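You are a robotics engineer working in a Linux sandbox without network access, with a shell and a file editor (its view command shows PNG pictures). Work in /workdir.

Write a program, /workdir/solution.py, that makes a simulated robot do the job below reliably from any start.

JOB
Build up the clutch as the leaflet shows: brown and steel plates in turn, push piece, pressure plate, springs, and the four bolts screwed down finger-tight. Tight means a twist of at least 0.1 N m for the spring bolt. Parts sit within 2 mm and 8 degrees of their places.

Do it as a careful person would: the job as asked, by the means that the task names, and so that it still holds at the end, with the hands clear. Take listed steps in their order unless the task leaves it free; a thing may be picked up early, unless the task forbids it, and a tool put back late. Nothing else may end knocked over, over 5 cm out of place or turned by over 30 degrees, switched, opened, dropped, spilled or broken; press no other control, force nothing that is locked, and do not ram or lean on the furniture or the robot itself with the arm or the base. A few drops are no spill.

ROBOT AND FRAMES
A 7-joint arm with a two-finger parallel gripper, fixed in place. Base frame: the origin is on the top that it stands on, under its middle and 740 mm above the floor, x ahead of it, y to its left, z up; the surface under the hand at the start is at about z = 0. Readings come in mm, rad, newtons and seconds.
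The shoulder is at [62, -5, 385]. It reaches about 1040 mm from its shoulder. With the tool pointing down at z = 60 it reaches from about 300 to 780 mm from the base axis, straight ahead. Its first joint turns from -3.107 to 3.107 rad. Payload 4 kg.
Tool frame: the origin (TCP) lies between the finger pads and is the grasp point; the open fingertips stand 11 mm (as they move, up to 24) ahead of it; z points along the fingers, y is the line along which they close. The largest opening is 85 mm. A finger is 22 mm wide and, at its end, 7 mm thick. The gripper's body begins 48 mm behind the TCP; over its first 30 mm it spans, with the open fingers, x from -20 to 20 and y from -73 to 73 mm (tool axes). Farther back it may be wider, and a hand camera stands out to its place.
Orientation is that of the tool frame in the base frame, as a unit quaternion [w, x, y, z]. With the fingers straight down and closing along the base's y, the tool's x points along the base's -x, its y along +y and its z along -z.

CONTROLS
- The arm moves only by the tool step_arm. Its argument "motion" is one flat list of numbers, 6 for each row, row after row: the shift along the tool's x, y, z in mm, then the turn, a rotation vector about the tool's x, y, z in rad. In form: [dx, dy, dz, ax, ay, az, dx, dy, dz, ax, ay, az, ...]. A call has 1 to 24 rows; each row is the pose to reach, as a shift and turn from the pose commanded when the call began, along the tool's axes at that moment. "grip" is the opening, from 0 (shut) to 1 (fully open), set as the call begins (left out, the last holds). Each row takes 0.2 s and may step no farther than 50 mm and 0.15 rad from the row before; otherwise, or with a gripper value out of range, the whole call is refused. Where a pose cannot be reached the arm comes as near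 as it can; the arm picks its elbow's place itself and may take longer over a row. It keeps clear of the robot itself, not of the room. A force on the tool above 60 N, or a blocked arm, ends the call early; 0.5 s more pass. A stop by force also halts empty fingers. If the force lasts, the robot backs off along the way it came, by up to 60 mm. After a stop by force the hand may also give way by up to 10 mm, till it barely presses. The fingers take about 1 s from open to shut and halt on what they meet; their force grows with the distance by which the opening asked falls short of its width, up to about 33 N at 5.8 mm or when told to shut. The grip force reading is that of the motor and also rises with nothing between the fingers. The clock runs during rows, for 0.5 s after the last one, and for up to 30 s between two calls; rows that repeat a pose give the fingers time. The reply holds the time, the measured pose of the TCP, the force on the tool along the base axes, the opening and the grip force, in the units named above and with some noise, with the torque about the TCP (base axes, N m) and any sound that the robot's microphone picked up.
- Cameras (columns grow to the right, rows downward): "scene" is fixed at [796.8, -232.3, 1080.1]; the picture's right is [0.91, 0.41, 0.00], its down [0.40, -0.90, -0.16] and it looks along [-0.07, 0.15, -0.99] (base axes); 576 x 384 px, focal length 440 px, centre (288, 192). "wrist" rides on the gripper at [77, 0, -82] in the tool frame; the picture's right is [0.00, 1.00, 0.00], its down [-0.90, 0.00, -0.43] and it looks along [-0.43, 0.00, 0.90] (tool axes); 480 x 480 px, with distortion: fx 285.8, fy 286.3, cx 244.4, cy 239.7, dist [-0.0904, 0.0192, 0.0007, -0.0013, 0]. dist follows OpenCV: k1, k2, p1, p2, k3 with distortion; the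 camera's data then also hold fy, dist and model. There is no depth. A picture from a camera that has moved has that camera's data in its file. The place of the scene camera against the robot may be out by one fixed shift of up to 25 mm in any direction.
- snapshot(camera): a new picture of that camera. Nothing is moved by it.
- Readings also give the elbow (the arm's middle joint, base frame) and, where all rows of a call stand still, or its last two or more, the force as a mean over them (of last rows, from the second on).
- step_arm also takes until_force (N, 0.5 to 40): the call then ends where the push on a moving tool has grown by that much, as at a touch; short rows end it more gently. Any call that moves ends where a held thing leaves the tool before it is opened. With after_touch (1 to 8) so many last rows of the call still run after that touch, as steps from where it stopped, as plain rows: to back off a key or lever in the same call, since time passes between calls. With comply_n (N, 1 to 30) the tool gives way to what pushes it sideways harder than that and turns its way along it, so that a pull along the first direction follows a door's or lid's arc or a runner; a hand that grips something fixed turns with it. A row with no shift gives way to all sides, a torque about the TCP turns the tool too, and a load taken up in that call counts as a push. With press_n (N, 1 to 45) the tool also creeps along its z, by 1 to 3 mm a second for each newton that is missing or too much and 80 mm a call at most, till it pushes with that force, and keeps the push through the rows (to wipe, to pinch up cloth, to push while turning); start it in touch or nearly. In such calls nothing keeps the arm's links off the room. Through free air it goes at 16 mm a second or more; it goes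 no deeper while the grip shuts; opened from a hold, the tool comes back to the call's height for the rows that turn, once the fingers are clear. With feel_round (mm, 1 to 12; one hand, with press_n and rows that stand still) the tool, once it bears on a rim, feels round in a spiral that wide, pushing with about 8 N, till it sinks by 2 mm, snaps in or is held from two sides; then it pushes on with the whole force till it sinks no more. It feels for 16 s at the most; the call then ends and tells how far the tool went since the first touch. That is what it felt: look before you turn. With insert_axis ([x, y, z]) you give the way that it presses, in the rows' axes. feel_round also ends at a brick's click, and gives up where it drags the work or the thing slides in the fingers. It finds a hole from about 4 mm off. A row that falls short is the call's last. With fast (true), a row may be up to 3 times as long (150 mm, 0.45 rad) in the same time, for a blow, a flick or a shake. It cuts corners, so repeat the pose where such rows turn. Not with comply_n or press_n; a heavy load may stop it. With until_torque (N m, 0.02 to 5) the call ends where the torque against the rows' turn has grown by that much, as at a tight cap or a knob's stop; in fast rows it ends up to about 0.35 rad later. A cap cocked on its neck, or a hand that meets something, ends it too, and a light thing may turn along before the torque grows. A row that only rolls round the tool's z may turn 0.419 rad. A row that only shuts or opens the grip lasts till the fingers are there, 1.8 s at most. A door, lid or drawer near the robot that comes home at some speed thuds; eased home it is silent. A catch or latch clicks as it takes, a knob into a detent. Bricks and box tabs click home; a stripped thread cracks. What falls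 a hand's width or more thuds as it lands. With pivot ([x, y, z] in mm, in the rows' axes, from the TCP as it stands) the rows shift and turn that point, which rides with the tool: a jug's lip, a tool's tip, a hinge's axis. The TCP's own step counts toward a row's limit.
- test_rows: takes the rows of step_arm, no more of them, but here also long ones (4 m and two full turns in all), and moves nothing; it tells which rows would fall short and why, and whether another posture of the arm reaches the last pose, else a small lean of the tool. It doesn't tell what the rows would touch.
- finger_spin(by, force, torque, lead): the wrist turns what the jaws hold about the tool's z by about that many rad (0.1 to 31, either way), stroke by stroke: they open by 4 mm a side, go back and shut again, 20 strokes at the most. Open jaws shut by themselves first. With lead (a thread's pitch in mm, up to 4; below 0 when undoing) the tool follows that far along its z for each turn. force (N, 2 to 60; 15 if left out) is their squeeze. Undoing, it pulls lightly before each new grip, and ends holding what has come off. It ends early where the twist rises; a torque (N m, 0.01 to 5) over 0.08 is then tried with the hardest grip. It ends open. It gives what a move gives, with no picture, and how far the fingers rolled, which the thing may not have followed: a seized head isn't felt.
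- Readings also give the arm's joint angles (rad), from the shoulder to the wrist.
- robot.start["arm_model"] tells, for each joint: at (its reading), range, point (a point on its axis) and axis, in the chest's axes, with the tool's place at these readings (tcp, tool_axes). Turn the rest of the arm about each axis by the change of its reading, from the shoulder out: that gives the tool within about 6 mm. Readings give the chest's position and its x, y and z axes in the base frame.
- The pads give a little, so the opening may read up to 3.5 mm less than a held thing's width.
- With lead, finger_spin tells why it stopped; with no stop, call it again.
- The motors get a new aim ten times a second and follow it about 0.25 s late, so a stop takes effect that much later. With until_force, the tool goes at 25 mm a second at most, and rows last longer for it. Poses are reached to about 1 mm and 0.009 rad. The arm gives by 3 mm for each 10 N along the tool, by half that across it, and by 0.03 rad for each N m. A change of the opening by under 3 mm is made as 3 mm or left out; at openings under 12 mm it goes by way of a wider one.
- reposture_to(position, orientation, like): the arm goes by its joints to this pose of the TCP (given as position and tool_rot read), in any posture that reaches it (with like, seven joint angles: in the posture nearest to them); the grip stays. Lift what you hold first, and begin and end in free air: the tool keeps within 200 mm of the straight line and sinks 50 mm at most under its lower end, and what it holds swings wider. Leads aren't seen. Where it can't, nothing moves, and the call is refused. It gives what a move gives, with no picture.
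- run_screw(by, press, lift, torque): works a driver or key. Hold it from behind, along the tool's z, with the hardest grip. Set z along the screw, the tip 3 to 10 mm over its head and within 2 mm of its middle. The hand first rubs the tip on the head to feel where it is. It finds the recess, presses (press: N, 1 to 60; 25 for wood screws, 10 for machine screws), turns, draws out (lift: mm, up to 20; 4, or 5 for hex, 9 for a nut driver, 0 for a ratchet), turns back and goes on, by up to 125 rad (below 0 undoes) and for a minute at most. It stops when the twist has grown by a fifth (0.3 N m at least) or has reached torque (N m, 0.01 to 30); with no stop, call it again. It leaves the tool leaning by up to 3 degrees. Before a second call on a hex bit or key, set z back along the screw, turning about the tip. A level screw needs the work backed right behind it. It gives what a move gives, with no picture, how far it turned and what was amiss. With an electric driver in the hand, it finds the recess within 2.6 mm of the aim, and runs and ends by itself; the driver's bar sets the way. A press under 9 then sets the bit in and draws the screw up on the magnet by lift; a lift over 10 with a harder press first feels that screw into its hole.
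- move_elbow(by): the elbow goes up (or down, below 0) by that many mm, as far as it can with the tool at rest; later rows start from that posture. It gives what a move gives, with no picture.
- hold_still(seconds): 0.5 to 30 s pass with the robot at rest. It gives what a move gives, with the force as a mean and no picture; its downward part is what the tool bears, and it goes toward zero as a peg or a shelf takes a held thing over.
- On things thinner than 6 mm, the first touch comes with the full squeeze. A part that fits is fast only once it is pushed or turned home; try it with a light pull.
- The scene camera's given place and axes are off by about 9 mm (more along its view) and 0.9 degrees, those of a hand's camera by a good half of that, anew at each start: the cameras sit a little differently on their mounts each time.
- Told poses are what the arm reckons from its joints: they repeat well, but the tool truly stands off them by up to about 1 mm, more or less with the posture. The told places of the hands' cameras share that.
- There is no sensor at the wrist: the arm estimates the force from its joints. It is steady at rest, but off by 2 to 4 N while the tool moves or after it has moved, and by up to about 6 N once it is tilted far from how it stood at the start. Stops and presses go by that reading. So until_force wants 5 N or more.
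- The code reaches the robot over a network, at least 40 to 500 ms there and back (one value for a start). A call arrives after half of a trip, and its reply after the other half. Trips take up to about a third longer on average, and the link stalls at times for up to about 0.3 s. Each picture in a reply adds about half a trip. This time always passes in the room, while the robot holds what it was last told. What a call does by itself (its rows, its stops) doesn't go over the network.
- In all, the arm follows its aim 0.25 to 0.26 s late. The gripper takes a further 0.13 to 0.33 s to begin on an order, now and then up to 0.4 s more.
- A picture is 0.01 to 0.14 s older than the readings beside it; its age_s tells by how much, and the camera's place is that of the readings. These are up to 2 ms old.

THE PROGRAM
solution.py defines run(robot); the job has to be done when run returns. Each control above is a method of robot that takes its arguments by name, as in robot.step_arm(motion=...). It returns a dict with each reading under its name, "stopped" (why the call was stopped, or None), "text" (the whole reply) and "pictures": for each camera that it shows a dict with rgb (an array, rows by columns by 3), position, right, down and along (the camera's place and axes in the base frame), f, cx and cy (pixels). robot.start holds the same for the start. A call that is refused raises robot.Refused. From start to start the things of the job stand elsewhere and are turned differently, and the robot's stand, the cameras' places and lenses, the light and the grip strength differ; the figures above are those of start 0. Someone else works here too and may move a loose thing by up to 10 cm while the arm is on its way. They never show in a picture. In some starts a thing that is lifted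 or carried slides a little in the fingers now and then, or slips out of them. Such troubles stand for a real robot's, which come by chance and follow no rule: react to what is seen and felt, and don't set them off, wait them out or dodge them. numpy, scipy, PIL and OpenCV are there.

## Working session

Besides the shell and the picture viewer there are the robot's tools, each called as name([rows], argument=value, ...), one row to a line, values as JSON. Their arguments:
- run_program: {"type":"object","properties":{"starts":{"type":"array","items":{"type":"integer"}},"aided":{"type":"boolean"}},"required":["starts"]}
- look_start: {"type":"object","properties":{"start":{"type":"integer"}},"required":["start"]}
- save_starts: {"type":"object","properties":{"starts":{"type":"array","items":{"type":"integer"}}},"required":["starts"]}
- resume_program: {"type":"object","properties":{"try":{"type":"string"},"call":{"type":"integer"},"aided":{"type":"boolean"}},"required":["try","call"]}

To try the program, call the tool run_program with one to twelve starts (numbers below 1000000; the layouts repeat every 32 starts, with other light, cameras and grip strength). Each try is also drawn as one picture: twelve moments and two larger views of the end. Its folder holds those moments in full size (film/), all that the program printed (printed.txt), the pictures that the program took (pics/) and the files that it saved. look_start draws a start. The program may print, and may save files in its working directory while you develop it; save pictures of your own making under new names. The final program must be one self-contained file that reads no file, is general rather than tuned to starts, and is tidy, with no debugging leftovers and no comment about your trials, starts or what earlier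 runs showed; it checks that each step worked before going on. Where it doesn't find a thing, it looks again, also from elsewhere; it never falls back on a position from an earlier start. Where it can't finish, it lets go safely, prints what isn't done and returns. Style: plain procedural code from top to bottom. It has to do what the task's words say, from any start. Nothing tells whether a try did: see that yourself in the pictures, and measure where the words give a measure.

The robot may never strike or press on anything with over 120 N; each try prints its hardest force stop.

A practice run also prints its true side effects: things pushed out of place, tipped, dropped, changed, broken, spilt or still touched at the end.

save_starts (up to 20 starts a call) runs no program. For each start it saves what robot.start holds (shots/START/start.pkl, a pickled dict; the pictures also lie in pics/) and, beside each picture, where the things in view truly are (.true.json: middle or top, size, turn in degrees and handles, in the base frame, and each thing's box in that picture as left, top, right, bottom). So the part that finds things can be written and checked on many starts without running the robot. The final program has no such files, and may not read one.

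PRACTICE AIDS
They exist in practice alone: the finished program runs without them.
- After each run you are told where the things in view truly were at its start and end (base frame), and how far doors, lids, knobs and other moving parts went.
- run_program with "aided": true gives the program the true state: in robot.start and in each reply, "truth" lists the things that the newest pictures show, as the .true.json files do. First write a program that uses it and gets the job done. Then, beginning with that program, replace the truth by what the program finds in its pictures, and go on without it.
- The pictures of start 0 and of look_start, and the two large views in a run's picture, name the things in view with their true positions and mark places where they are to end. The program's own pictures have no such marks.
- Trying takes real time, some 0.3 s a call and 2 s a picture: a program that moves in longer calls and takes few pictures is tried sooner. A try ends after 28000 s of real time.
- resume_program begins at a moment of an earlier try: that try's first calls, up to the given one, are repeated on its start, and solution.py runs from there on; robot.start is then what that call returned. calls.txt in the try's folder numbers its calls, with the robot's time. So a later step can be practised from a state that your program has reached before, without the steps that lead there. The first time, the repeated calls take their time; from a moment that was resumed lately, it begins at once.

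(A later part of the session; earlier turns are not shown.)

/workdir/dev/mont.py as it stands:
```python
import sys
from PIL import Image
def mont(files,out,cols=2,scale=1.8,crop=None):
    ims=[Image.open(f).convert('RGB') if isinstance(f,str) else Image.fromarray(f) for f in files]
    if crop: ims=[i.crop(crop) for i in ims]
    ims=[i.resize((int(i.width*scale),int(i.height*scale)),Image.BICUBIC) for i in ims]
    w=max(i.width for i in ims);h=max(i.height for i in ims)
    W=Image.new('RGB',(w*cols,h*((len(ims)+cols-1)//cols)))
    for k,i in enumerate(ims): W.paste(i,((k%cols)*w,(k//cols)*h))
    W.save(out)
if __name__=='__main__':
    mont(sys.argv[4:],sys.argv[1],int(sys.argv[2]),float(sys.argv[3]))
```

View /workdir/v/a.png

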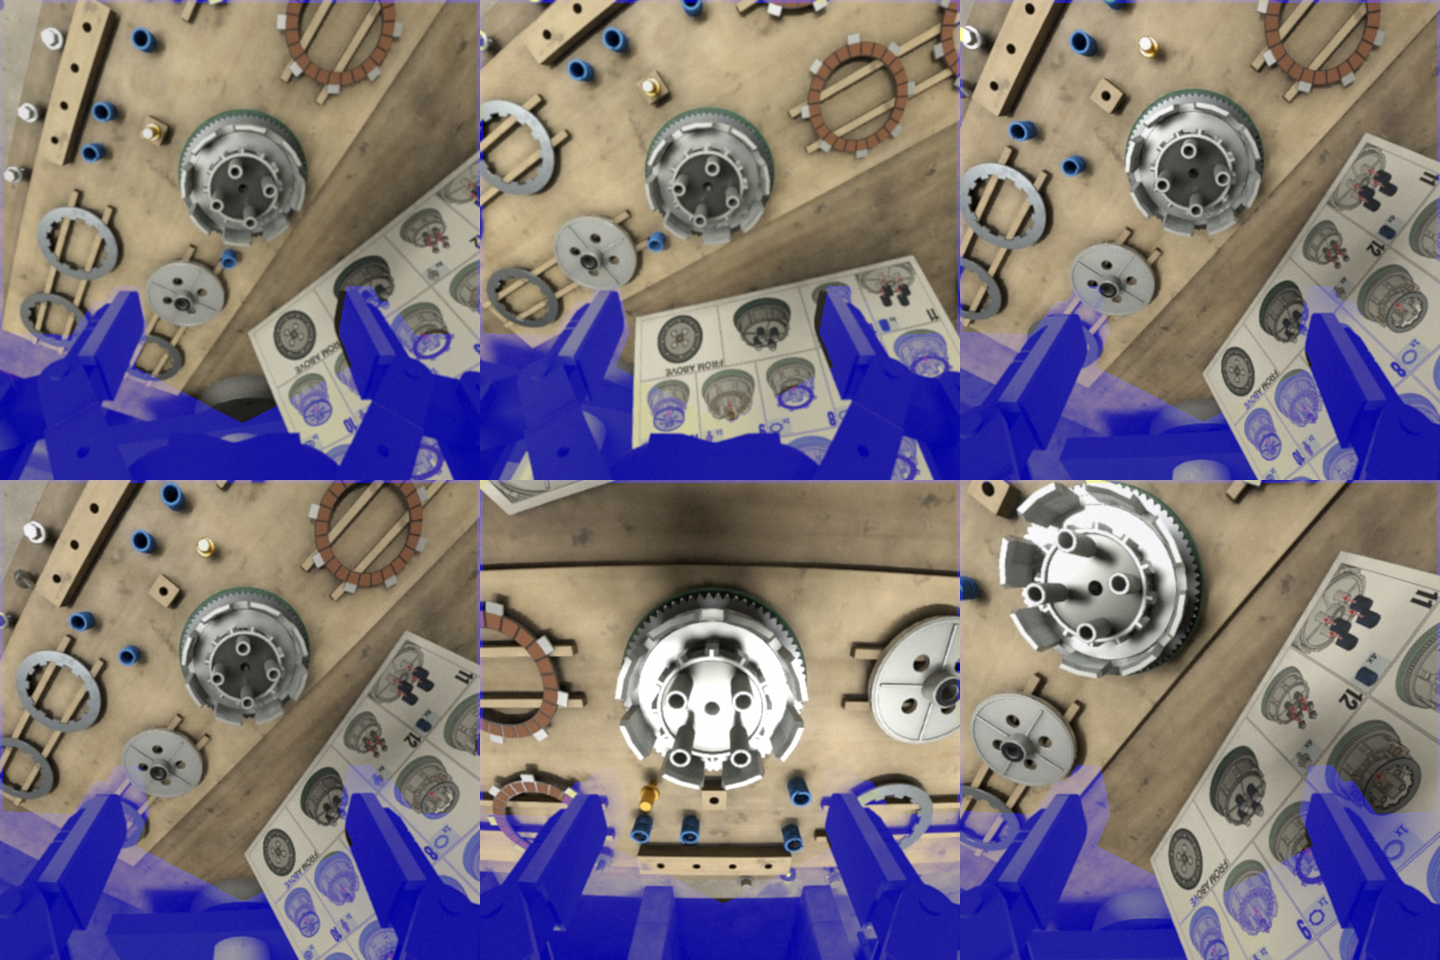

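```bash
cd /workdir; ls; wc -l src/* dev/*; cat src/1_base.py
```

```text
__pycache__
dev
pics
runs
shots
solution.py
src
start0
v
  343 src/1_base.py
  262 src/2_vision.py
  117 src/3_look.py
   35 dev/base0.py
   67 dev/base1.py
   40 dev/base2.py
    3 dev/build.sh
   33 dev/exp_bolts.py
   45 dev/exp_rings.py
   54 dev/g.py
    1 dev/m0.npy
    6 dev/m1.py
   28 dev/m2.py
   12 dev/mont.py
   24 dev/off.py
   38 dev/rec.py
    6 dev/sn.py
   11 dev/tru.py
   18 dev/x_collect.py
 1143 total
"""Builds up the clutch: seven plates, push piece, pressure plate, four springs, four bolts.

The scene camera finds the basket roughly. The wrist camera is then calibrated on the basket's
posts and finds everything else. Lengths are in mm, angles in rad, poses are 4 x 4 matrices in
the base frame. The board frame lies on the table under the basket's middle, with x towards the
steel plates and y towards the leaflet.
"""
from itertools import product
from types import SimpleNamespace

import cv2
import numpy as np
from scipy.ndimage import gaussian_filter1d, map_coordinates
from scipy.optimize import least_squares
from scipy.spatial.transform import Rotation

DEG = np.pi / 180
UP = np.array([0.0, 0.0, 1.0])

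# The parts board and the basket, in the board frame.
BOARD_TOP, RIM_TOP, POST_TOP = 12.0, 72.0, 97.0
POSTS = np.array([[18, 18, 0], [-18, -18, 0], [-18, 18, 0], [18, -18, 0]], float)
FIXTURES = (  # x from, x to, y from, y to, top
    [(-407, 407, -230, 86, BOARD_TOP), (-12, 12, -122, -98, 29), (-86, 86, -220, -190, 28)]
    + [(x, x + 295, row + side - 4, row + side + 4, 22)
       for x in (-402, 107) for row in (8, -148) for side in (-22, 22)])
WORK_AREA = (-470, 470, -285, 110)

# Each kind of part as a stack of cylinders along its own z: radius, from, to.
SHAPES = {
    "friction plate": [(53.5, -1.5, 1.5)],
    "steel plate": [(53.5, -1, 1)],
    "pressure plate": [(54, 0, 7), (12.5, 7, 24)],
    "push piece": [(3.5, -16, 0), (9, 0, 3), (5.5, 3, 19)],
    "spring": [(10, -12.5, 12.5)],
    "bolt": [(3, -14.5, 0), (10.5, 0, 1.5), (7, 1.5, 10.5)],
}
RINGS = ("friction plate", "steel plate")
RING_BORE = 41.0

# The wrist camera's nominal place in the tool frame.
EYE = np.array([77.0, 0.0, -82.0])

S = SimpleNamespace()  # what is known about the robot and the scene


# ---------------------------------------------------------------- poses

def pose_of(position=(0, 0, 0), turn=(0, 0, 0)):
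    """The pose with this position and this rotation vector."""
    pose = np.eye(4)
    pose[:3, :3] = cv2.Rodrigues(np.array(turn, float))[0]
    pose[:3, 3] = position
    return pose


def turn_of(pose):
    return Rotation.from_matrix(pose[:3, :3]).as_rotvec()


def placed(pose, points):
    return np.asarray(points, float) @ pose[:3, :3].T + pose[:3, 3]


def local(pose, points):
    return (np.asarray(points, float) - pose[:3, 3]) @ pose[:3, :3]


def moved_to(pose, position):
    pose = pose.copy()
    pose[:3, 3] = position
    return pose


def raised(pose, height):
    return moved_to(pose, pose[:3, 3] + height * UP)


def spin(angle):
    return pose_of(turn=angle * UP)


def between(start, goal, share):
    step = np.linalg.inv(start) @ goal
    return start @ pose_of(share * step[:3, 3], share * turn_of(step))


def distance(a, b):
    return float(np.linalg.norm(a[:3, 3] - b[:3, 3]))


def lean_of(pose):
    """The angle between the pose's z and the vertical."""
    return float(np.arccos(np.clip(pose[2, 2], -1, 1)))


def heading_of(pose):
    return float(np.arctan2(pose[1, 0], pose[0, 0]))


def wrapped(angle, period=2 * np.pi):
    return (angle + period / 2) % period - period / 2


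def outward(angles):
    angles = np.asarray(angles, float)
    return np.stack([np.cos(angles), np.sin(angles), 0 * angles], -1)


def hand_down(heading, tilt=0.0):
    """Fingers down, the camera towards the heading; a tilt swings the fingertips that way too."""
    return spin(heading) @ pose_of(turn=(np.pi, 0, 0)) @ pose_of(turn=(0, tilt, 0))


# ---------------------------------------------------------------- the arm's and the hand's shape

def measure_arm(start):
    model = start["arm_model"]
    points = np.array(model["point"] + [model["tcp"]], float)
    S.links = np.linalg.norm(np.diff(points[1::2], axis=0), axis=1)
    S.shoulder = np.array([*points[0, :2], points[1, 2]]) + start["chest position"]
    S.limits = np.array(model["range"], float)


def arm_at(joints):
    """The tool's pose, and the places of elbow and wrist, at these joint angles."""
    pose, places = pose_of(S.shoulder) @ spin(joints[0]), []
    for bend, roll, link in zip(joints[1::2], joints[2::2], S.links):
        pose = pose @ pose_of(turn=(0, bend, 0)) @ pose_of((0, 0, link), -roll * UP)
        places.append(pose[:3, 3])
    return pose @ spin(np.pi), places[0], places[1]


def joints_for(tool):
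    """Joint angles with the elbow up that reach this pose with room to spare, or None."""
    upper, fore, hand = S.links
    wrist = tool[:3, 3] - hand * tool[:3, 2] - S.shoulder
    cosine = (wrist @ wrist - upper ** 2 - fore ** 2) / (2 * upper * fore)
    if not np.cos(S.limits[3, 1] - 0.08) < cosine < np.cos(0.42):
        return None
    swing, elbow = np.arctan2(wrist[1], wrist[0]), np.arccos(cosine)
    shoulder = (np.arctan2(np.hypot(*wrist[:2]), wrist[2])
                - np.arctan2(fore * np.sin(elbow), upper + fore * cosine))
    rest = (spin(swing) @ pose_of(turn=(0, shoulder + elbow, 0))).T @ tool @ spin(np.pi)
    first, last = np.arctan2(rest[1, 2], rest[0, 2]), np.arctan2(rest[2, 1], -rest[2, 0])
    bend = np.arccos(np.clip(rest[2, 2], -1, 1))
    if abs(first) > 2.2:
        first, bend, last = wrapped(first + np.pi), -bend, wrapped(last + np.pi)
    joints = np.array([swing, shoulder, 0, elbow, -first, bend, -last])
    return joints if abs(bend) < S.limits[5, 1] - 0.15 and abs(last) < 2.6 else None


def awkwardness(joints):
    """Grows towards a straight wrist, a stretched elbow and the ends of the wrist's rolls."""
    return (12 * max(0, 0.4 - abs(joints[5])) + 3 * max(0, 0.7 - joints[3])
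            + 0.3 * abs(joints[4]) + 0.2 * abs(joints[6]) + 2 * max(0, abs(joints[6]) - 2))


def tip_reach(width):
    """How far the fingertips stand ahead of the TCP at this opening."""
    return 24.4 - 13.3 * ((width - 8) / 77) ** 2


def hand_boxes(width):
    """The hand at this opening as boxes in the tool frame: (x range, y range, z range)."""
    half, tip = width / 2, tip_reach(width)
    boxes = []
    for side in (1, -1):
        for x, y, z in ((11, (half, half + 7), (tip - 38, tip)),
                        (8, (half + 7, half + 13.5), (tip - 40, tip - 6)),
                        (20, (half, half + 31), (tip - 58, tip - 36))):
            boxes.append(((-x, x), sorted(side * v for v in y), z))
    return boxes + [((-20, 20), (-73, 73), (-100, -38 - width / 8)),
                    ((-52, 40), (-45, 45), (-165, -82)),
                    ((40, 100), (-18, 18), (-135, -78)),
                    ((35, 86), (-48, 48), (-165, -138)),
                    ((-48, 48), (-48, 48), (-360, -165))]


def hand_points(width):
    """Points on the hand's surface in the tool frame, and the room each of them needs."""
    points, room = [], []
    for number, box in enumerate(hand_boxes(width)):
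        finger = number in (0, 1, 3, 4)
        gap = 3.7 if finger else 10 if number < 7 else 24
        axes = [np.linspace(low, high, int((high - low) / gap) + 2) for low, high in box]
        grid = np.stack(np.meshgrid(*axes, indexing="ij"), -1).reshape(-1, 3)
        grid = grid[np.isclose(grid[:, :, None], np.array(box, float)).any(axis=(1, 2))]
        points.append(grid)
        room.append(np.full(len(grid), 0.0 if finger else 6.0))
    return np.vstack(points), np.concatenate(room)


# ---------------------------------------------------------------- what stands in the way

def surface_points(kind):
    """Points that cover a part, in its own frame."""
    if kind in RINGS:
        radii = np.arange(41, 62, 2.0) if kind == "friction plate" else np.arange(37.5, 54, 2.0)
        return np.vstack([radius * outward(np.arange(0, 2 * np.pi, 0.025)) + 1.5 * UP for radius in radii])
    rounds = []
    for radius, low, high in SHAPES[kind]:
        levels = [(radius, z) for z in np.arange(low, high, 1.5)]
        levels += [(r, z) for r in np.arange(radius, 0, -1.5) for z in (low, high)]
        rounds += [r * outward(np.arange(0, 2 * np.pi, 1.2 / r)) + z * UP for r, z in levels]
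    return np.vstack(rounds)


def cells_of(points):
    """Rows and columns of the relief under these points."""
    spots = np.rint(local(S.board, points)[..., :2] + 600).astype(int).clip(0, 1199)
    return spots[..., 1], spots[..., 0]


def bare_relief():
    """The heights of table, board, basket, leaflet and robot stand, on a 1 mm grid."""
    x, y = np.meshgrid(np.arange(-600.0, 600), np.arange(-600.0, 600))
    relief = np.clip(1.45 * (y - 95), 0, 280)
    for x0, x1, y0, y1, top in FIXTURES:
        relief[(x >= x0) & (x <= x1) & (y >= y0) & (y <= y1)] = top
    for radius, top in ((76, 40), (62, RIM_TOP)):
        relief[np.hypot(x, y) <= radius] = top
    relief[np.hypot(abs(x) - 18, abs(y) - 18) <= 6] = POST_TOP
    stand = local(S.board, S.shoulder)
    for radius, top in ((170, 130), (70, 450)):
        near = np.hypot(x - stand[0], y - stand[1]) <= radius
        relief[near] = np.maximum(relief[near], top)
    return (relief + S.board[2, 3]).astype(np.float32)


def widened(relief, margin):
    shape = cv2.MORPH_ELLIPSE if margin < 6 else cv2.MORPH_RECT
    return cv2.dilate(relief, cv2.getStructuringElement(shape, (2 * margin + 1,) * 2))


def relief_without(spared=None):
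    """The heights of everything known, but for one loose part."""
    exact, rough = np.zeros_like(S.bare), np.zeros_like(S.bare)
    for part in S.parts:
        if part is not spared:
            points = placed(part.pose, surface_points(part.kind))
            np.maximum.at(exact if part.measured else rough, cells_of(points), points[:, 2])
    return np.maximum(S.bare, np.maximum(widened(exact, 1), widened(rough, 3)))


def clearance(tool, hand, relief):
    """How far the hand could sink from this pose before it meets the relief."""
    points = placed(tool, hand[0])
    return float((points[:, 2] - hand[1] - relief[cells_of(points)]).min())


def arm_clearance(joints, hand, relief):
    tool, elbow, wrist = arm_at(joints)
    forearm = np.linspace(elbow, wrist, 8)
    return min(clearance(tool, hand, relief), float((forearm[:, 2] - 60 - relief[cells_of(forearm)]).min()))


# ---------------------------------------------------------------- moving

def note(reply, settled=True):
    """Takes in a reply's readings, and keeps track of the pose that the arm was last told."""
    w, x, y, z = reply["tool_rot"]
    S.tool = pose_of(reply["position"], Rotation.from_quat([x, y, z, w]).as_rotvec())
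    S.joints, S.width = np.array(reply["joint angles"]), reply["width"]
    if reply["stopped"] or S.aim is None or distance(S.aim, S.tool) > 3:
        S.aim = S.tool
    elif settled:
        S.aim = between(S.aim, S.tool, 0.3)
    return reply


def move(goal, step=40.0, opening=None, **options):
    """Moves the tool along a straight line. Returns why it ended early, or None."""
    if opening is not None:
        options["grip"] = float(np.clip(opening / 85, 0, 1))
    for _ in range(8):
        way = np.linalg.inv(S.aim) @ goal
        whole = np.r_[way[:3, 3], turn_of(way)]
        count = int(max(np.linalg.norm(whole[:3]) / step, np.linalg.norm(whole[3:]) / 0.12)) + 1
        rows = np.outer(np.arange(1, min(count, 24) + 1) / count, whole)
        reply = S.robot.step_arm(motion=rows.ravel().tolist(), **options)
        S.aim = S.aim @ pose_of(rows[-1, :3], rows[-1, 3:])
        note(reply, settled="until_force" not in options)
        if reply["stopped"]:
            return reply["stopped"]
        if count <= 24 and distance(S.tool, goal) < 3:
            return None
    return "out of reach"


def feel_to(goal, step=2.0, force=7.0):
    """Moves gently until the goal or a touch. Returns how far from the goal it ended."""
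    for _ in range(2):
        if not move(goal, step, until_force=force):
            return 0.0
    return distance(S.tool, goal)


def settle_at(goal):
    """Repeats a pose until the readings agree closely with it."""
    for _ in range(4):
        if move(goal) or distance(S.tool, goal) < 0.45:
            return


def set_grip(opening):
    rows = 2 + int(abs(opening - S.width) / 17)
    reply = S.robot.step_arm(motion=[0.0] * 6 * rows, grip=float(np.clip(opening / 85, 0, 1)))
    return note(reply, settled=False)


def reposture(goal, joints):
    x, y, z, w = Rotation.from_matrix(goal[:3, :3]).as_quat().tolist()
    try:
        reply = S.robot.reposture_to(position=goal[:3, 3].tolist(), orientation=[w, x, y, z],
                                     like=joints.tolist())
    except S.robot.Refused:
        return False
    S.aim = goal
    return not note(reply)["stopped"]


def travel(goal):
    """Takes the empty hand to a pose, as high over everything as needed. Tells if it got there."""
    relief, hand = widened(relief_without(), 15), hand_points(S.width)
    for rise, drop in sorted(product((0, 50, 110, 200), repeat=2), key=sum):
        first = S.joints if rise == 0 else joints_for(raised(S.aim, rise))
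        last = joints_for(raised(goal, drop))
        if first is None or last is None:
            continue
        if min(arm_clearance(joints, hand, relief) for joints in np.linspace(first, last, 25)) < 25:
            continue
        if rise:
            move(raised(S.aim, rise))
        if reposture(raised(goal, drop), last):
            return not (drop and move(goal, 25))
        break
    lift = next((h for h in range(0, 400, 30) if min(
        clearance(raised(between(S.aim, goal, share), h), hand, relief)
        for share in np.linspace(0, 1, 25)) > 25), 400)
    return not any(move(pose) for pose in (raised(S.aim, lift), raised(goal, lift), goal))
```

```bash
cd /workdir; cat src/2_vision.py src/3_look.py
```

```text
# ---------------------------------------------------------------- pictures

def prepared(shot, width=None):
    """A camera's picture with its lens, its pose and its colours; width is the hand's opening."""
    axes = np.array([shot["right"], shot["down"], shot["along"]], float).T
    smooth = cv2.GaussianBlur(shot["rgb"].astype(np.float32), (0, 0), 0.8)
    red, green, blue = cv2.split(np.log(smooth + 6))
    picture = SimpleNamespace(
        told=pose_of(shot["position"], Rotation.from_matrix(axes).as_rotvec()),
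        focal=np.array([shot["f"], shot.get("fy", shot["f"])]),
        centre=np.array([shot["cx"], shot["cy"]]) - 0.5,
        dist=np.array(shot.get("dist", np.zeros(5)), float),
        tones=np.sqrt(shot["rgb"].astype(np.float32) / 255),
        light=green, redness=red - green, blueness=blue - red,
        free=np.ones(green.shape, np.uint8), tool=S.tool, width=width, contrast={})
    picture.pose = picture.told
    if width is not None:
        remount(picture)
    return picture


def remount(picture):
    """Applies the wrist camera's calibration to a picture and masks the hand in it."""
    picture.pose = picture.told @ S.mount
    picture.free[:] = 1
    for box in hand_boxes(picture.width)[:6]:
        corners = project(picture, placed(picture.tool, list(product(*box))))
        cv2.fillConvexPoly(picture.free, cv2.convexHull(corners.round().astype(np.int32)), 0)
    half, tip = picture.width / 2, tip_reach(picture.width)
    for side in (1, -1):
        linkage = [(x, side * y, z) for x in (-20, 20)
                   for y, z in ((half, tip - 38), (half + 31, tip - 38), (0, -48), (0, -80), (73, -80))]
        corners = project(picture, placed(picture.tool, linkage))
        cv2.fillConvexPoly(picture.free, cv2.convexHull(corners.round().astype(np.int32)), 0)
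    picture.free = cv2.erode(picture.free, np.ones((7, 7), np.uint8), borderValue=0)


def take_picture(camera="wrist"):
    shot = S.robot.snapshot(camera=camera)["pictures"][camera]
    return prepared(shot, S.width if camera == "wrist" else None)


def project(picture, points, pose=None):
    """The pixels (column, row) at which these points show."""
    seen = local(picture.pose if pose is None else pose, points)
    flat = np.clip(seen[..., :2] / np.maximum(seen[..., 2:], 1), -2, 2)
    x, y = flat[..., 0], flat[..., 1]
    k1, k2, p1, p2, k3 = picture.dist
    square = x * x + y * y
    gain = 1 + square * (k1 + square * (k2 + square * k3))
    bent = np.stack([x * gain + 2 * p1 * x * y + p2 * (square + 2 * x * x),
                     y * gain + p1 * (square + 2 * y * y) + 2 * p2 * x * y], -1)
    return bent * picture.focal + picture.centre


def sample(layer, pixels):
    return map_coordinates(layer, [pixels[..., 1], pixels[..., 0]], order=1, mode="nearest")


def in_view(picture, pixels):
    rows, columns = picture.free.shape
    column, row = np.rint(np.moveaxis(pixels, -1, 0)).astype(int)
    inside = (column > 1) & (column < columns - 2) & (row > 1) & (row < rows - 2)
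    return inside & (picture.free[row.clip(0, rows - 1), column.clip(0, columns - 1)] > 0)


def level_grid(middle, half, cell):
    """A level square of points around a middle."""
    steps = np.arange(-round(half / cell), round(half / cell) + 1) * cell
    x, y = np.meshgrid(steps, steps)
    return np.stack([x, y, 0 * x], -1) + middle


def band_mean(values, known, inner, outer, cell):
    """The mean of a map's known values over a round band about each cell, and the known share."""
    size = int(outer / cell) + 1
    radius = np.hypot(*np.mgrid[-size:size + 1, -size:size + 1]) * cell
    kernel = np.clip((outer - radius) / cell + 0.5, 0, 1) - np.clip((inner - radius) / cell + 0.5, 0, 1) * (inner > 0)
    kernel = (kernel / kernel.sum()).astype(np.float32)
    total, share = (cv2.filter2D(layer.astype(np.float32), -1, kernel, borderType=cv2.BORDER_CONSTANT)
                    for layer in (values * known, known))
    return total / np.maximum(share, 0.05), share


def peaks(score, least, apart):
    """The cells of a map's peaks, the highest first."""
    score, found = score.astype(np.float32), []
    while score.max() > least and len(found) < 12:
        row, column = np.unravel_index(score.argmax(), score.shape)
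        found.append((row, column))
        cv2.circle(score, (int(column), int(row)), int(apart), float(least) - 1, -1)
    return found


# ---------------------------------------------------------------- fitting outlines to pictures

def circle(radius, height, count, middle=(0, 0, 0)):
    """An outline: rows of a point and the outline's direction there, in a part's frame."""
    angles = (np.arange(count) + 0.5) * 2 * np.pi / count
    return np.c_[radius * outward(angles) + height * UP + middle, outward(angles + np.pi / 2)]


def trace(picture, pose, outline):
    """Where an outline shows in a picture, and the directions across it there."""
    pixels = project(picture, placed(pose, outline[:, :3]))
    along = project(picture, placed(pose, outline[:, :3] + 0.1 * outline[:, 3:])) - pixels
    along /= np.maximum(np.linalg.norm(along, axis=-1, keepdims=True), 1e-9)
    return pixels, along[..., ::-1] * (1, -1)


def nearest_edges(picture, pixels, across, reach):
    """How far from each pixel, across the outline, the clearest edge lies, and how clear it is."""
    steps = np.arange(-reach - 2, reach + 2.01, 0.25)
    lines = pixels[:, None] + steps[:, None] * across[:, None]
    along = across[:, None, ::-1] * (1, -1)
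    profile = np.array([sum(sample(picture.tones[..., channel], lines + side * along) for side in (-1, 0, 1))
                        for channel in range(3)]) / 3
    slopes = 4 * gaussian_filter1d(profile, 2.5, axis=2, order=1)
    strength = np.sqrt(slopes.mean(0) ** 2 + 9 * slopes.var(0))
    peak = np.zeros(strength.shape, bool)
    peak[:, 8:-8] = (strength[:, 8:-8] >= strength[:, 7:-9]) & (strength[:, 8:-8] > strength[:, 9:-7])
    best = (peak * np.sqrt(strength) * np.exp(-0.5 * (steps / reach) ** 2)).argmax(1).clip(1)
    index = np.arange(len(best))
    before, top, after = (strength[index, best + k] for k in (-1, 0, 1))
    shift = steps[best] + 0.125 * np.clip((before - after) / np.minimum(before - 2 * top + after, -1e-9), -1, 1)
    return shift, peak[index, best] * top / (top + 0.012)


def fit(pictures, outline_for, pose, spread, reaches=(4, 2.5, 1.5, 1.5)):
    """Fits a part's pose to the edges in pictures. Returns the pose and the share that agrees.

    outline_for gives the outline seen from a place in the part's frame. spread tells how far
    each of the pose's shifts and turns (base axes) may plausibly be off; zero holds it fixed.
    """
    spread, change, agreeing = np.array(spread, float), np.zeros(6), 0.0

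    def changed(by):
        return moved_to(pose_of(turn=by[3:] * spread[3:]) @ pose, pose[:3, 3] + by[:3] * spread[:3])

    for reach in reaches:
        matches = []
        for picture in pictures:
            outline = outline_for(local(changed(change), picture.pose[:3, 3]))
            pixels, across = trace(picture, changed(change), outline)
            seen = in_view(picture, pixels)
            if seen.sum() > 5:
                shift, weight = nearest_edges(picture, pixels[seen], across[seen], reach)
                edges = pixels[seen] + shift[:, None] * across[seen]
                matches.append((picture, outline[seen, :3], edges, across[seen], weight))
        if not matches:
            return pose, 0.0

        def misses(by):
            trial = changed(by)
            return np.concatenate([((project(picture, placed(trial, points)) - edges) * across).sum(1)
                                   for picture, points, edges, across, _ in matches])

        weights = np.concatenate([match[4] for match in matches])
        slopes = np.array([(misses(change + 0.01 * axis) - misses(change)) / 0.01 for axis in np.eye(6)]).T
        for _ in range(6):
            miss = misses(change)
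            trust = weights / (1 + (miss / (0.3 * reach)) ** 2) ** 2
            change = change - np.linalg.solve(slopes.T * trust @ slopes + np.eye(6), slopes.T @ (trust * miss) + change)
        agreeing = float(np.mean((abs(misses(change)) < 0.8) & (weights > 0.4)))
    return changed(change), agreeing


def edge_scores(picture, points, directions, blur):
    """For many trial outlines at once: how clearly the picture has edges along each of them."""
    if blur not in picture.contrast:
        smooth = cv2.GaussianBlur(picture.tones, (0, 0), blur)
        grey = smooth.mean(2, keepdims=True)
        layers = np.concatenate([grey, 1.7 * (smooth - grey)], 2)
        slope = np.gradient(layers, axis=1) + 1j * np.gradient(layers, axis=0)
        power = (abs(slope) ** 2).sum(2)
        picture.contrast[blur] = (slope ** 2).sum(2) / (power + (0.012 / blur) ** 2)
    pixels = project(picture, points)
    along = (project(picture, points + 0.1 * directions) - pixels) @ (1, 1j)
    field = picture.contrast[blur]
    value = sample(field.real, pixels) + 1j * sample(field.imag, pixels)
    agreement = -(value * np.conj(along) ** 2).real / np.maximum(abs(along) ** 2, 1e-12)
    seen = in_view(picture, pixels)
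    return (np.maximum(agreement, 0) ** 2 * seen).sum(-1) / np.maximum(seen.sum(-1), 0.3 * seen.shape[-1])


def best_shift(pictures, outline_for, pose, shifts, blur):
    """Of these shifts of a part, the one whose outline lies best on edges: the pose and its score."""
    scores = 0
    for picture in pictures:
        outline = outline_for(local(pose, picture.pose[:3, 3]))
        scores = scores + edge_scores(picture, placed(pose, outline[:, :3]) + shifts[:, None],
                                      outline[:, 3:] @ pose[:3, :3].T, blur) / len(pictures)
    return moved_to(pose, pose[:3, 3] + shifts[scores.argmax()]), float(scores.max())


# ---------------------------------------------------------------- the basket and the calibration

def find_board(picture):
    """The board's rough pose from the scene camera: the basket's green foot, and the brown plates."""
    grid = level_grid((500, 0, 20), 700, 2.5)
    pixels = project(picture, grid)
    seen = in_view(picture, pixels)
    redness, blueness = sample(picture.redness, pixels), sample(picture.blueness, pixels)
    redness, blueness = redness - np.median(redness[seen]), blueness - np.median(blueness[seen])
    green = np.clip(np.minimum(-redness - 0.1, 0.06 - redness - blueness) / 0.08, 0, 1)
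    inside, outside = (band_mean(blueness, seen, *band, 2.5)[0] for band in ((0, 62), (85, 105)))
    foot, share = band_mean(green, seen, 66, 78, 2.5)
    score = (foot - band_mean(green, seen, 82, 95, 2.5)[0] + 0.5 * np.clip(inside - outside, -1, 0.4)) * (share > 0.95)
    basket = grid[np.unravel_index(score.argmax(), score.shape)]
    brown = band_mean(redness, seen, 43, 52, 2.5)[0] - np.maximum(
        band_mean(redness, seen, 25, 36, 2.5)[0], band_mean(redness, seen, 60, 70, 2.5)[0])
    brown[(np.linalg.norm(grid - basket, axis=2) > 420) | (share < 0.7)] = 0
    plates = [grid[cell] for cell in peaks(brown, max(0.05, 0.5 * brown.max()), 40)]
    if score.max() < 0.24 or not plates:
        return None
    x, y, _ = np.mean(plates, axis=0) - basket
    return pose_of(basket * (1, 1, 0), (np.arctan2(y, x) - np.arctan2(-70, -255)) * UP)


def post_outline(eye):
    return np.vstack([circle(radius, 0, 24, post) for post in POSTS for radius in (4, 6)])


def find_posts(picture, guess, within):
    """Searches a picture for the four post tops around a guess. Returns their pose, or None."""
    best = (0.0, None)
    for height in (-8, -4, 0, 4, 8):
        grid = level_grid(guess[:3, 3] + height * UP, within + 40, 0.5)
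        pixels = project(picture, grid)
        light, seen = sample(picture.light, pixels), in_view(picture, pixels)
        bore, wall, around = (band_mean(light, seen, *band, 0.5)[0] for band in ((0, 3), (4.3, 5.7), (6.8, 8)))
        response = np.clip(np.minimum(wall - bore, 2 * (wall - around)), 0, 1) * seen
        size = len(grid) - 120
        for angle in heading_of(guess) + np.arange(-45, 45, 1.5) * DEG:
            corners = np.rint(placed(spin(angle), POSTS) / 0.5).astype(int) + 60
            total = sum(response[y:y + size, x:x + size] for x, y, _ in corners)
            row, column = np.unravel_index(total.argmax(), total.shape)
            if total.max() > best[0]:
                best = (total.max(), pose_of(grid[row + 60, column + 60], angle * UP))
    if best[1] is None:
        return None
    pose, agreeing = fit([picture], post_outline, best[1], (3, 3, 6, 0, 0, 0.05), (2.5, 1.5, 1.5))
    return pose if agreeing > 0.55 else None


def adjust_mount(views, posts, height_spread):
    """Finds the camera's mount and the posts' pose that agree best with all views of the posts."""
    pixels = [project(picture, placed(seen, POSTS)) for picture, seen in views]

    def misses(x):
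        mount = pose_of(x[:3], x[3:6] / 200)
        points = placed(moved_to(spin(x[9] / 25) @ posts, posts[:3, 3] + x[6:9]), POSTS)
        slips = x[10:].reshape(-1, 3)
        seen = [(project(picture, points + slip, picture.told @ mount) - target).ravel() / 0.15
                for (picture, _), target, slip in zip(views, pixels, slips)]
        return np.concatenate(seen + [x[:3] / 5, x[3:6] / 2, [x[8] / height_spread], slips.ravel() / 0.25])

    x = least_squares(misses, np.zeros(10 + 3 * len(views)), loss="soft_l1", f_scale=2).x
    S.mount = pose_of(x[:3], x[3:6] / 200)
    return moved_to(spin(x[9] / 25) @ posts, posts[:3, 3] + x[6:9])


# ---------------------------------------------------------------- looking

def bearing_of(point):
    """The direction from the shoulder to a point, seen from above."""
    return float(np.arctan2(point[1] - S.shoulder[1], point[0] - S.shoulder[0]))


def eye_on(target, tool, away, back, aside=0.0):
    """The tool shifted so that its camera sees the target at this distance and these angles."""
    sight = np.array([-np.tan(back), np.tan(aside), 1.0])
    return moved_to(tool, target - tool[:3, :3] @ (EYE + away * sight / np.linalg.norm(sight)))


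def look_at(target, away, asides=(0.0,), turn=0.0):
    """Pictures of a place, one for each sideways angle; turn asks for a view from another side."""
    relief, hand = widened(relief_without(), 6), hand_points(S.width)
    options = []
    for heading, tilt in product(np.arange(-120, 121, 30) * DEG, np.array([-30, -15, 0, 12, 24, 36, 48]) * DEG):
        tools = [eye_on(target, hand_down(bearing_of(target) + heading, tilt), away, 10 * DEG, aside)
                 for aside in asides]
        joints = [joints_for(tool) for tool in tools]
        if any(j is None for j in joints) or min(arm_clearance(j, hand, relief) for j in joints) < 15:
            continue
        sights = np.vstack([np.linspace(target, placed(tool, EYE), 30)[5:] for tool in tools])
        hidden = (sights[:, 2] < S.bare[cells_of(sights)] + 10).any()
        cost = max(map(awkwardness, joints)) + 2 * abs(tilt - 6 * DEG) + abs(heading - turn) * (2 if turn else 0.2)
        options.append((cost + 5 * hidden, tools))
    if not options:
        return []
    tools = min(options, key=lambda option: option[0])[1]
    if distance(tools[-1], S.tool) < distance(tools[0], S.tool):
        tools.reverse()
    if not travel(tools[0]):
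        return []
    return [take_picture() for tool in tools if tool is tools[0] or not move(tool)]


def set_board(posts):
    S.board = raised(posts, -POST_TOP)
    S.bare = bare_relief()


def posts_pose():
    return raised(S.board, POST_TOP)


def locate_basket():
    """Finds the basket with the scene camera and then its posts with the wrist camera."""
    for swing in (0.0, 0.5, -0.5, 0.0):
        if swing:
            goal = moved_to(hand_down(swing), S.shoulder + 450 * outward(swing) + 50 * UP)
            move(moved_to(S.aim, (*S.aim[:2, 3], goal[2, 3])))
            reposture(goal, joints_for(goal))
        S.board = find_board(take_picture("scene"))
        if S.board is None:
            continue
        S.bare = widened(bare_relief(), 50)
        for picture in look_at(posts_pose()[:3, 3], 250, turn=swing):
            posts = find_posts(picture, posts_pose(), 70)
            if posts is not None:
                set_board(posts)
                return
    raise RuntimeError("the basket was not found")


def calibrate():
    """Views the posts with the hand turned all round, and feels their height with a fingertip."""
    middle, views = posts_pose()[:3, 3], []
    for heading, height, aside in ((0, 170, 0), (-130, 170, 0), (-130, 65, 0), (-45, 65, 0), (45, 65, 0),
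                                   (130, 65, 0), (130, 170, 0), (0, 100, 75), (0, 100, -75)):
        tool = hand_down(bearing_of(middle) + heading * DEG)
        tool = moved_to(tool, middle + height * UP) @ pose_of((-abs(aside), aside, 0))
        if joints_for(tool) is not None and travel(tool):
            picture = take_picture()
            seen = find_posts(picture, posts_pose(), 16)
            if seen is not None:
                views.append((picture, seen))
    if len(views) < 5:
        raise RuntimeError("the posts were not seen well enough to calibrate the camera")
    posts = adjust_mount(views, moved_to(posts_pose(), (*middle[:2], POST_TOP)), 3.0)
    set_board(posts)
    set_grip(0)
    touch = moved_to(hand_down(bearing_of(middle)), placed(posts, POSTS[0]) + tip_reach(0) * UP)
    travel(raised(touch, 30))
    move(raised(touch, 10))
    if not feel_to(raised(touch, -10), 1.5):
        raise RuntimeError("the posts are not where they were seen")
    posts[2, 3] = S.tool[2, 3] - tip_reach(0)
    move(raised(touch, 40))
    set_grip(85)
    for picture, seen in views:
        remount(picture)
        seen[:] = fit([picture], post_outline, posts, (2, 2, 2, 0, 0, 0.03), (3, 1.5, 1.5))[0]
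    set_board(adjust_mount(views, posts, 0.05))
    S.views = views


def overview():
    """Pictures from high up that together show the whole board and the table before it."""
    pictures = []
    for x, y in product((0, -165, -330, 165, 330), (-190, -20)):
        patch = placed(S.board, level_grid((x, y, 20), 85, 17).reshape(-1, 3))
        covered = np.zeros(len(patch), bool)
        for picture in pictures:
            sight = picture.pose[:3, 3] - patch
            covered |= in_view(picture, project(picture, patch)) & (np.hypot(*sight[:, :2].T) < 0.8 * sight[:, 2])
        if covered.mean() < 0.95:
            pictures += look_at(placed(S.board, (x, y, 20)), 310)
    return pictures


def begin(robot):
    S.robot, S.aim, S.mount, S.parts = robot, None, np.eye(4), []
    measure_arm(robot.start)
    note(robot.start)
```

```bash
cd /workdir; cat dev/rec.py dev/off.py dev/tru.py dev/x_collect.py dev/build.sh; ls runs
```

```text
# ======================= dev recorder
import pickle as _pk, time as _time, os as _os, builtins as _bi, traceback as _tb, sys as _sys
np.set_printoptions(precision=2,suppress=True,linewidth=200)
_LOG=open('log.txt','a'); _CALLS=open('rec.txt','a'); _N=[0,0,0.0]
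START=int(_os.getcwd().split('start')[-1]) if 'start' in _os.getcwd() else -1
def log(*a): _bi.print(f'[{_N[0]} {_N[2]:.0f}s p{_N[1]}]',*a,file=_LOG,flush=True)
_SKIP=('time_s','position','tool_rot','force','ft_torque','width','finger_force','joint angles','elbow','chest position','chest axes',"joints allow a turn about the tool's z of",'mean force')
class _Rec:
    def __init__(s,r):
        s.r=r; s.Refused=r.Refused; s.start=dict(r.start)
        if 'arm_model' not in s.start: s.start['arm_model']=_pk.load(open('/workdir/shots/0/start.pkl','rb'))['arm_model']
    def __getattr__(s,name):
        def call(**k):
            fs=[]; f=_sys._getframe(1)
            while f and f.f_code.co_name!='run': fs.append(f.f_code.co_name); f=f.f_back
            who='<'.join(fs[:4])
            try: r=getattr(s.r,name)(**k)
            except s.Refused as e: log('REFUSED',name,who,str(e)[:200]); raise
            _N[0]+=1
            if name=='snapshot':
                p=dict(r['pictures'][k['camera']]); p['png']=cv2.imencode('.png',p.pop('rgb'))[1]
                _pk.dump(dict(shot=p,tool=S.tool,width=S.width if k['camera']=='wrist' else None,mount=S.mount,board=getattr(S,'board',None),wood=getattr(S,'wood',None),truth=r.get('truth'),who=who,call=_N[0]),open(f'p{_N[1]:03d}.pkl','wb'))
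                S.truth=r.get('truth'); _bi.print(_N[0],'pic',_N[1],who,file=_CALLS,flush=True); _N[1]+=1
            elif 'position' in r:
                _N[2]=r['time_s']; ex=[l[:110] for l in r['text'].split('\n') if l.split(':')[0] not in _SKIP]
                o={a:b for a,b in k.items() if a not in('motion','position','orientation','like')}
                _bi.print(_N[0],r['time_s'],name,who,o,np.array(r['position']),'w',r['width'],'F',r['force'],'q',np.array(r['joint angles']),ex,file=_CALLS,flush=True)
                if r['stopped'] and 'until_force' not in k and name!='finger_spin': log('STOP',name,who,r['stopped'][:90],np.array(r['position']))
            return r
        return call
_run=run
def run(robot):
    t=_time.process_time()
    try: _run(_Rec(robot))
    except Exception: log(_tb.format_exc())
    log('cpu',round(_time.process_time()-t))
import sys,time,pickle,glob,os; sys.path.insert(0,'/workdir/dev')
from tru import *
from mont import mont
for _f in sorted(glob.glob('/workdir/src/[0-9]_*.py')): exec(compile(open(_f).read(),_f,'exec'))
np.set_printoptions(precision=2,suppress=True,linewidth=200)
_st=pickle.load(open('/workdir/shots/0/start.pkl','rb')); S.aim=None; S.parts=[]; S.mount=np.eye(4); measure_arm(_st); note(_st)
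def raw(run,n): return pickle.load(open(f'/workdir/runs/{run}/p{n:03d}.pkl','rb'))
def load(run,n,mount=None):
    d=raw(run,n); sh=d['shot']; sh['rgb']=cv2.imdecode(sh['png'],1); S.tool=d['tool']; S.mount=d['mount'] if mount is None else mount
    if d['board'] is not None: S.board=d['board']
    if d.get('wood') is not None: S.wood=d['wood']
    p=prepared(sh,d['width']); p.rgb=sh['rgb']; p.truth=d['truth']; p.who=d['who']; return p
def count(run): return len(glob.glob(f'/workdir/runs/{run}/p[0-9]*.pkl'))
def drawn(p,items=(),scale=2,around=None,half=60,gamma=1,mask=False):
    im=(255*(p.rgb/255.)**gamma).astype(np.uint8)
    if mask: im[...,2]=np.where(p.free,im[...,2],160)
    im=cv2.resize(im,None,fx=scale,fy=scale,interpolation=cv2.INTER_CUBIC)
    for pts,col in items:
        for u in project(p,pts).reshape(-1,2): cv2.circle(im,tuple(int(round(((x+.5)*scale-.5)*16)) for x in u),14,col,-1,cv2.LINE_AA,4)
    if around is not None:
        u=(project(p,np.array(around,float))*scale).astype(int); h=int(half*scale); im=np.pad(im,((h,h),(h,h),(0,0)))
        u=u.clip(0,im.shape[0]-2*h); im=im[u[1]:u[1]+2*h,u[0]:u[0]+2*h]
    return im
def out(ims,cols): mont(ims,'/workdir/v/a.png',cols,1)
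import json,numpy as np
def frame(s):
    s%=32
    return ((453,-112.6),135) if s==5 else ((523,-42.6),135) if s in (1,8,11,12,16,21,23,28,31) else ((650,160),0) if s==24 else ((650,110),0)
def things(s):
    o=[];seen=set()
    for c in ('scene','wrist'):
        d=json.load(open(f'/workdir/shots/{s%32}/pics/000_{c}.true.json')); d=d['things'] if 'things' in d else list(d.values())[0]
        for t in d:
            if tuple(t['centre']) not in seen: seen.add(tuple(t['centre'])); o.append(t)
    return o
def run(robot):
    begin(robot); locate_basket(); log('basket',S.board[:3,3],heading_of(S.board)/DEG)
    calibrate(); log('cal',S.board[:3,3],heading_of(S.board)/DEG,'mount',S.mount[:3,3],turn_of(S.mount)*1000,len(S.views))
    log('resid',np.array([seen[:3,3]-posts_pose()[:3,3] for p,seen in S.views]).ravel())
    things={}
    real=take_picture
    def grab(c='wrist'):
        p=real(c)
        for t in S.truth: things[tuple(t['centre'])]=t
        return p
    globals()['take_picture']=grab
    log('overview',len(overview()))
    for x in (-150,0,130): look_at(placed(S.board,(x,-240,10)),230)
    todo=list(things.values()); pick=lambda n,k:[t for t in todo if n in t['name']][k]
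    for t in pick('bolt',slice(9))+pick('push',slice(1))+pick('clutch spring',slice(0,4,3))+pick('pressure',slice(1))+pick('steel',slice(0,3,2))+pick('friction',slice(0,4,3)):
        big='plate' in t['name']; a=(15 if big else 22)*DEG
        n=len(look_at(np.array(t['centre']),215 if big else 165,(-a,a)))
        log('seen',n,t['name'],t['centre'],t['yaw'],t['tilt'])
#!/bin/bash
# usage: build.sh [extra.py]   (dev build with the recorder)
cd /workdir; cat src/[0-9]_*.py $1 dev/rec.py > solution.py; python3 -m py_compile solution.py
003_start0
004_start0
005_start0
006_start0
007_start0
007_start3
007_start4
007_start6
008_start0
008_start10
008_start13
008_start14
008_start6
008_start7
009_start3
010_start3
011_start3
012_start3
013_start3
014_start16
014_start2
014_start5
```

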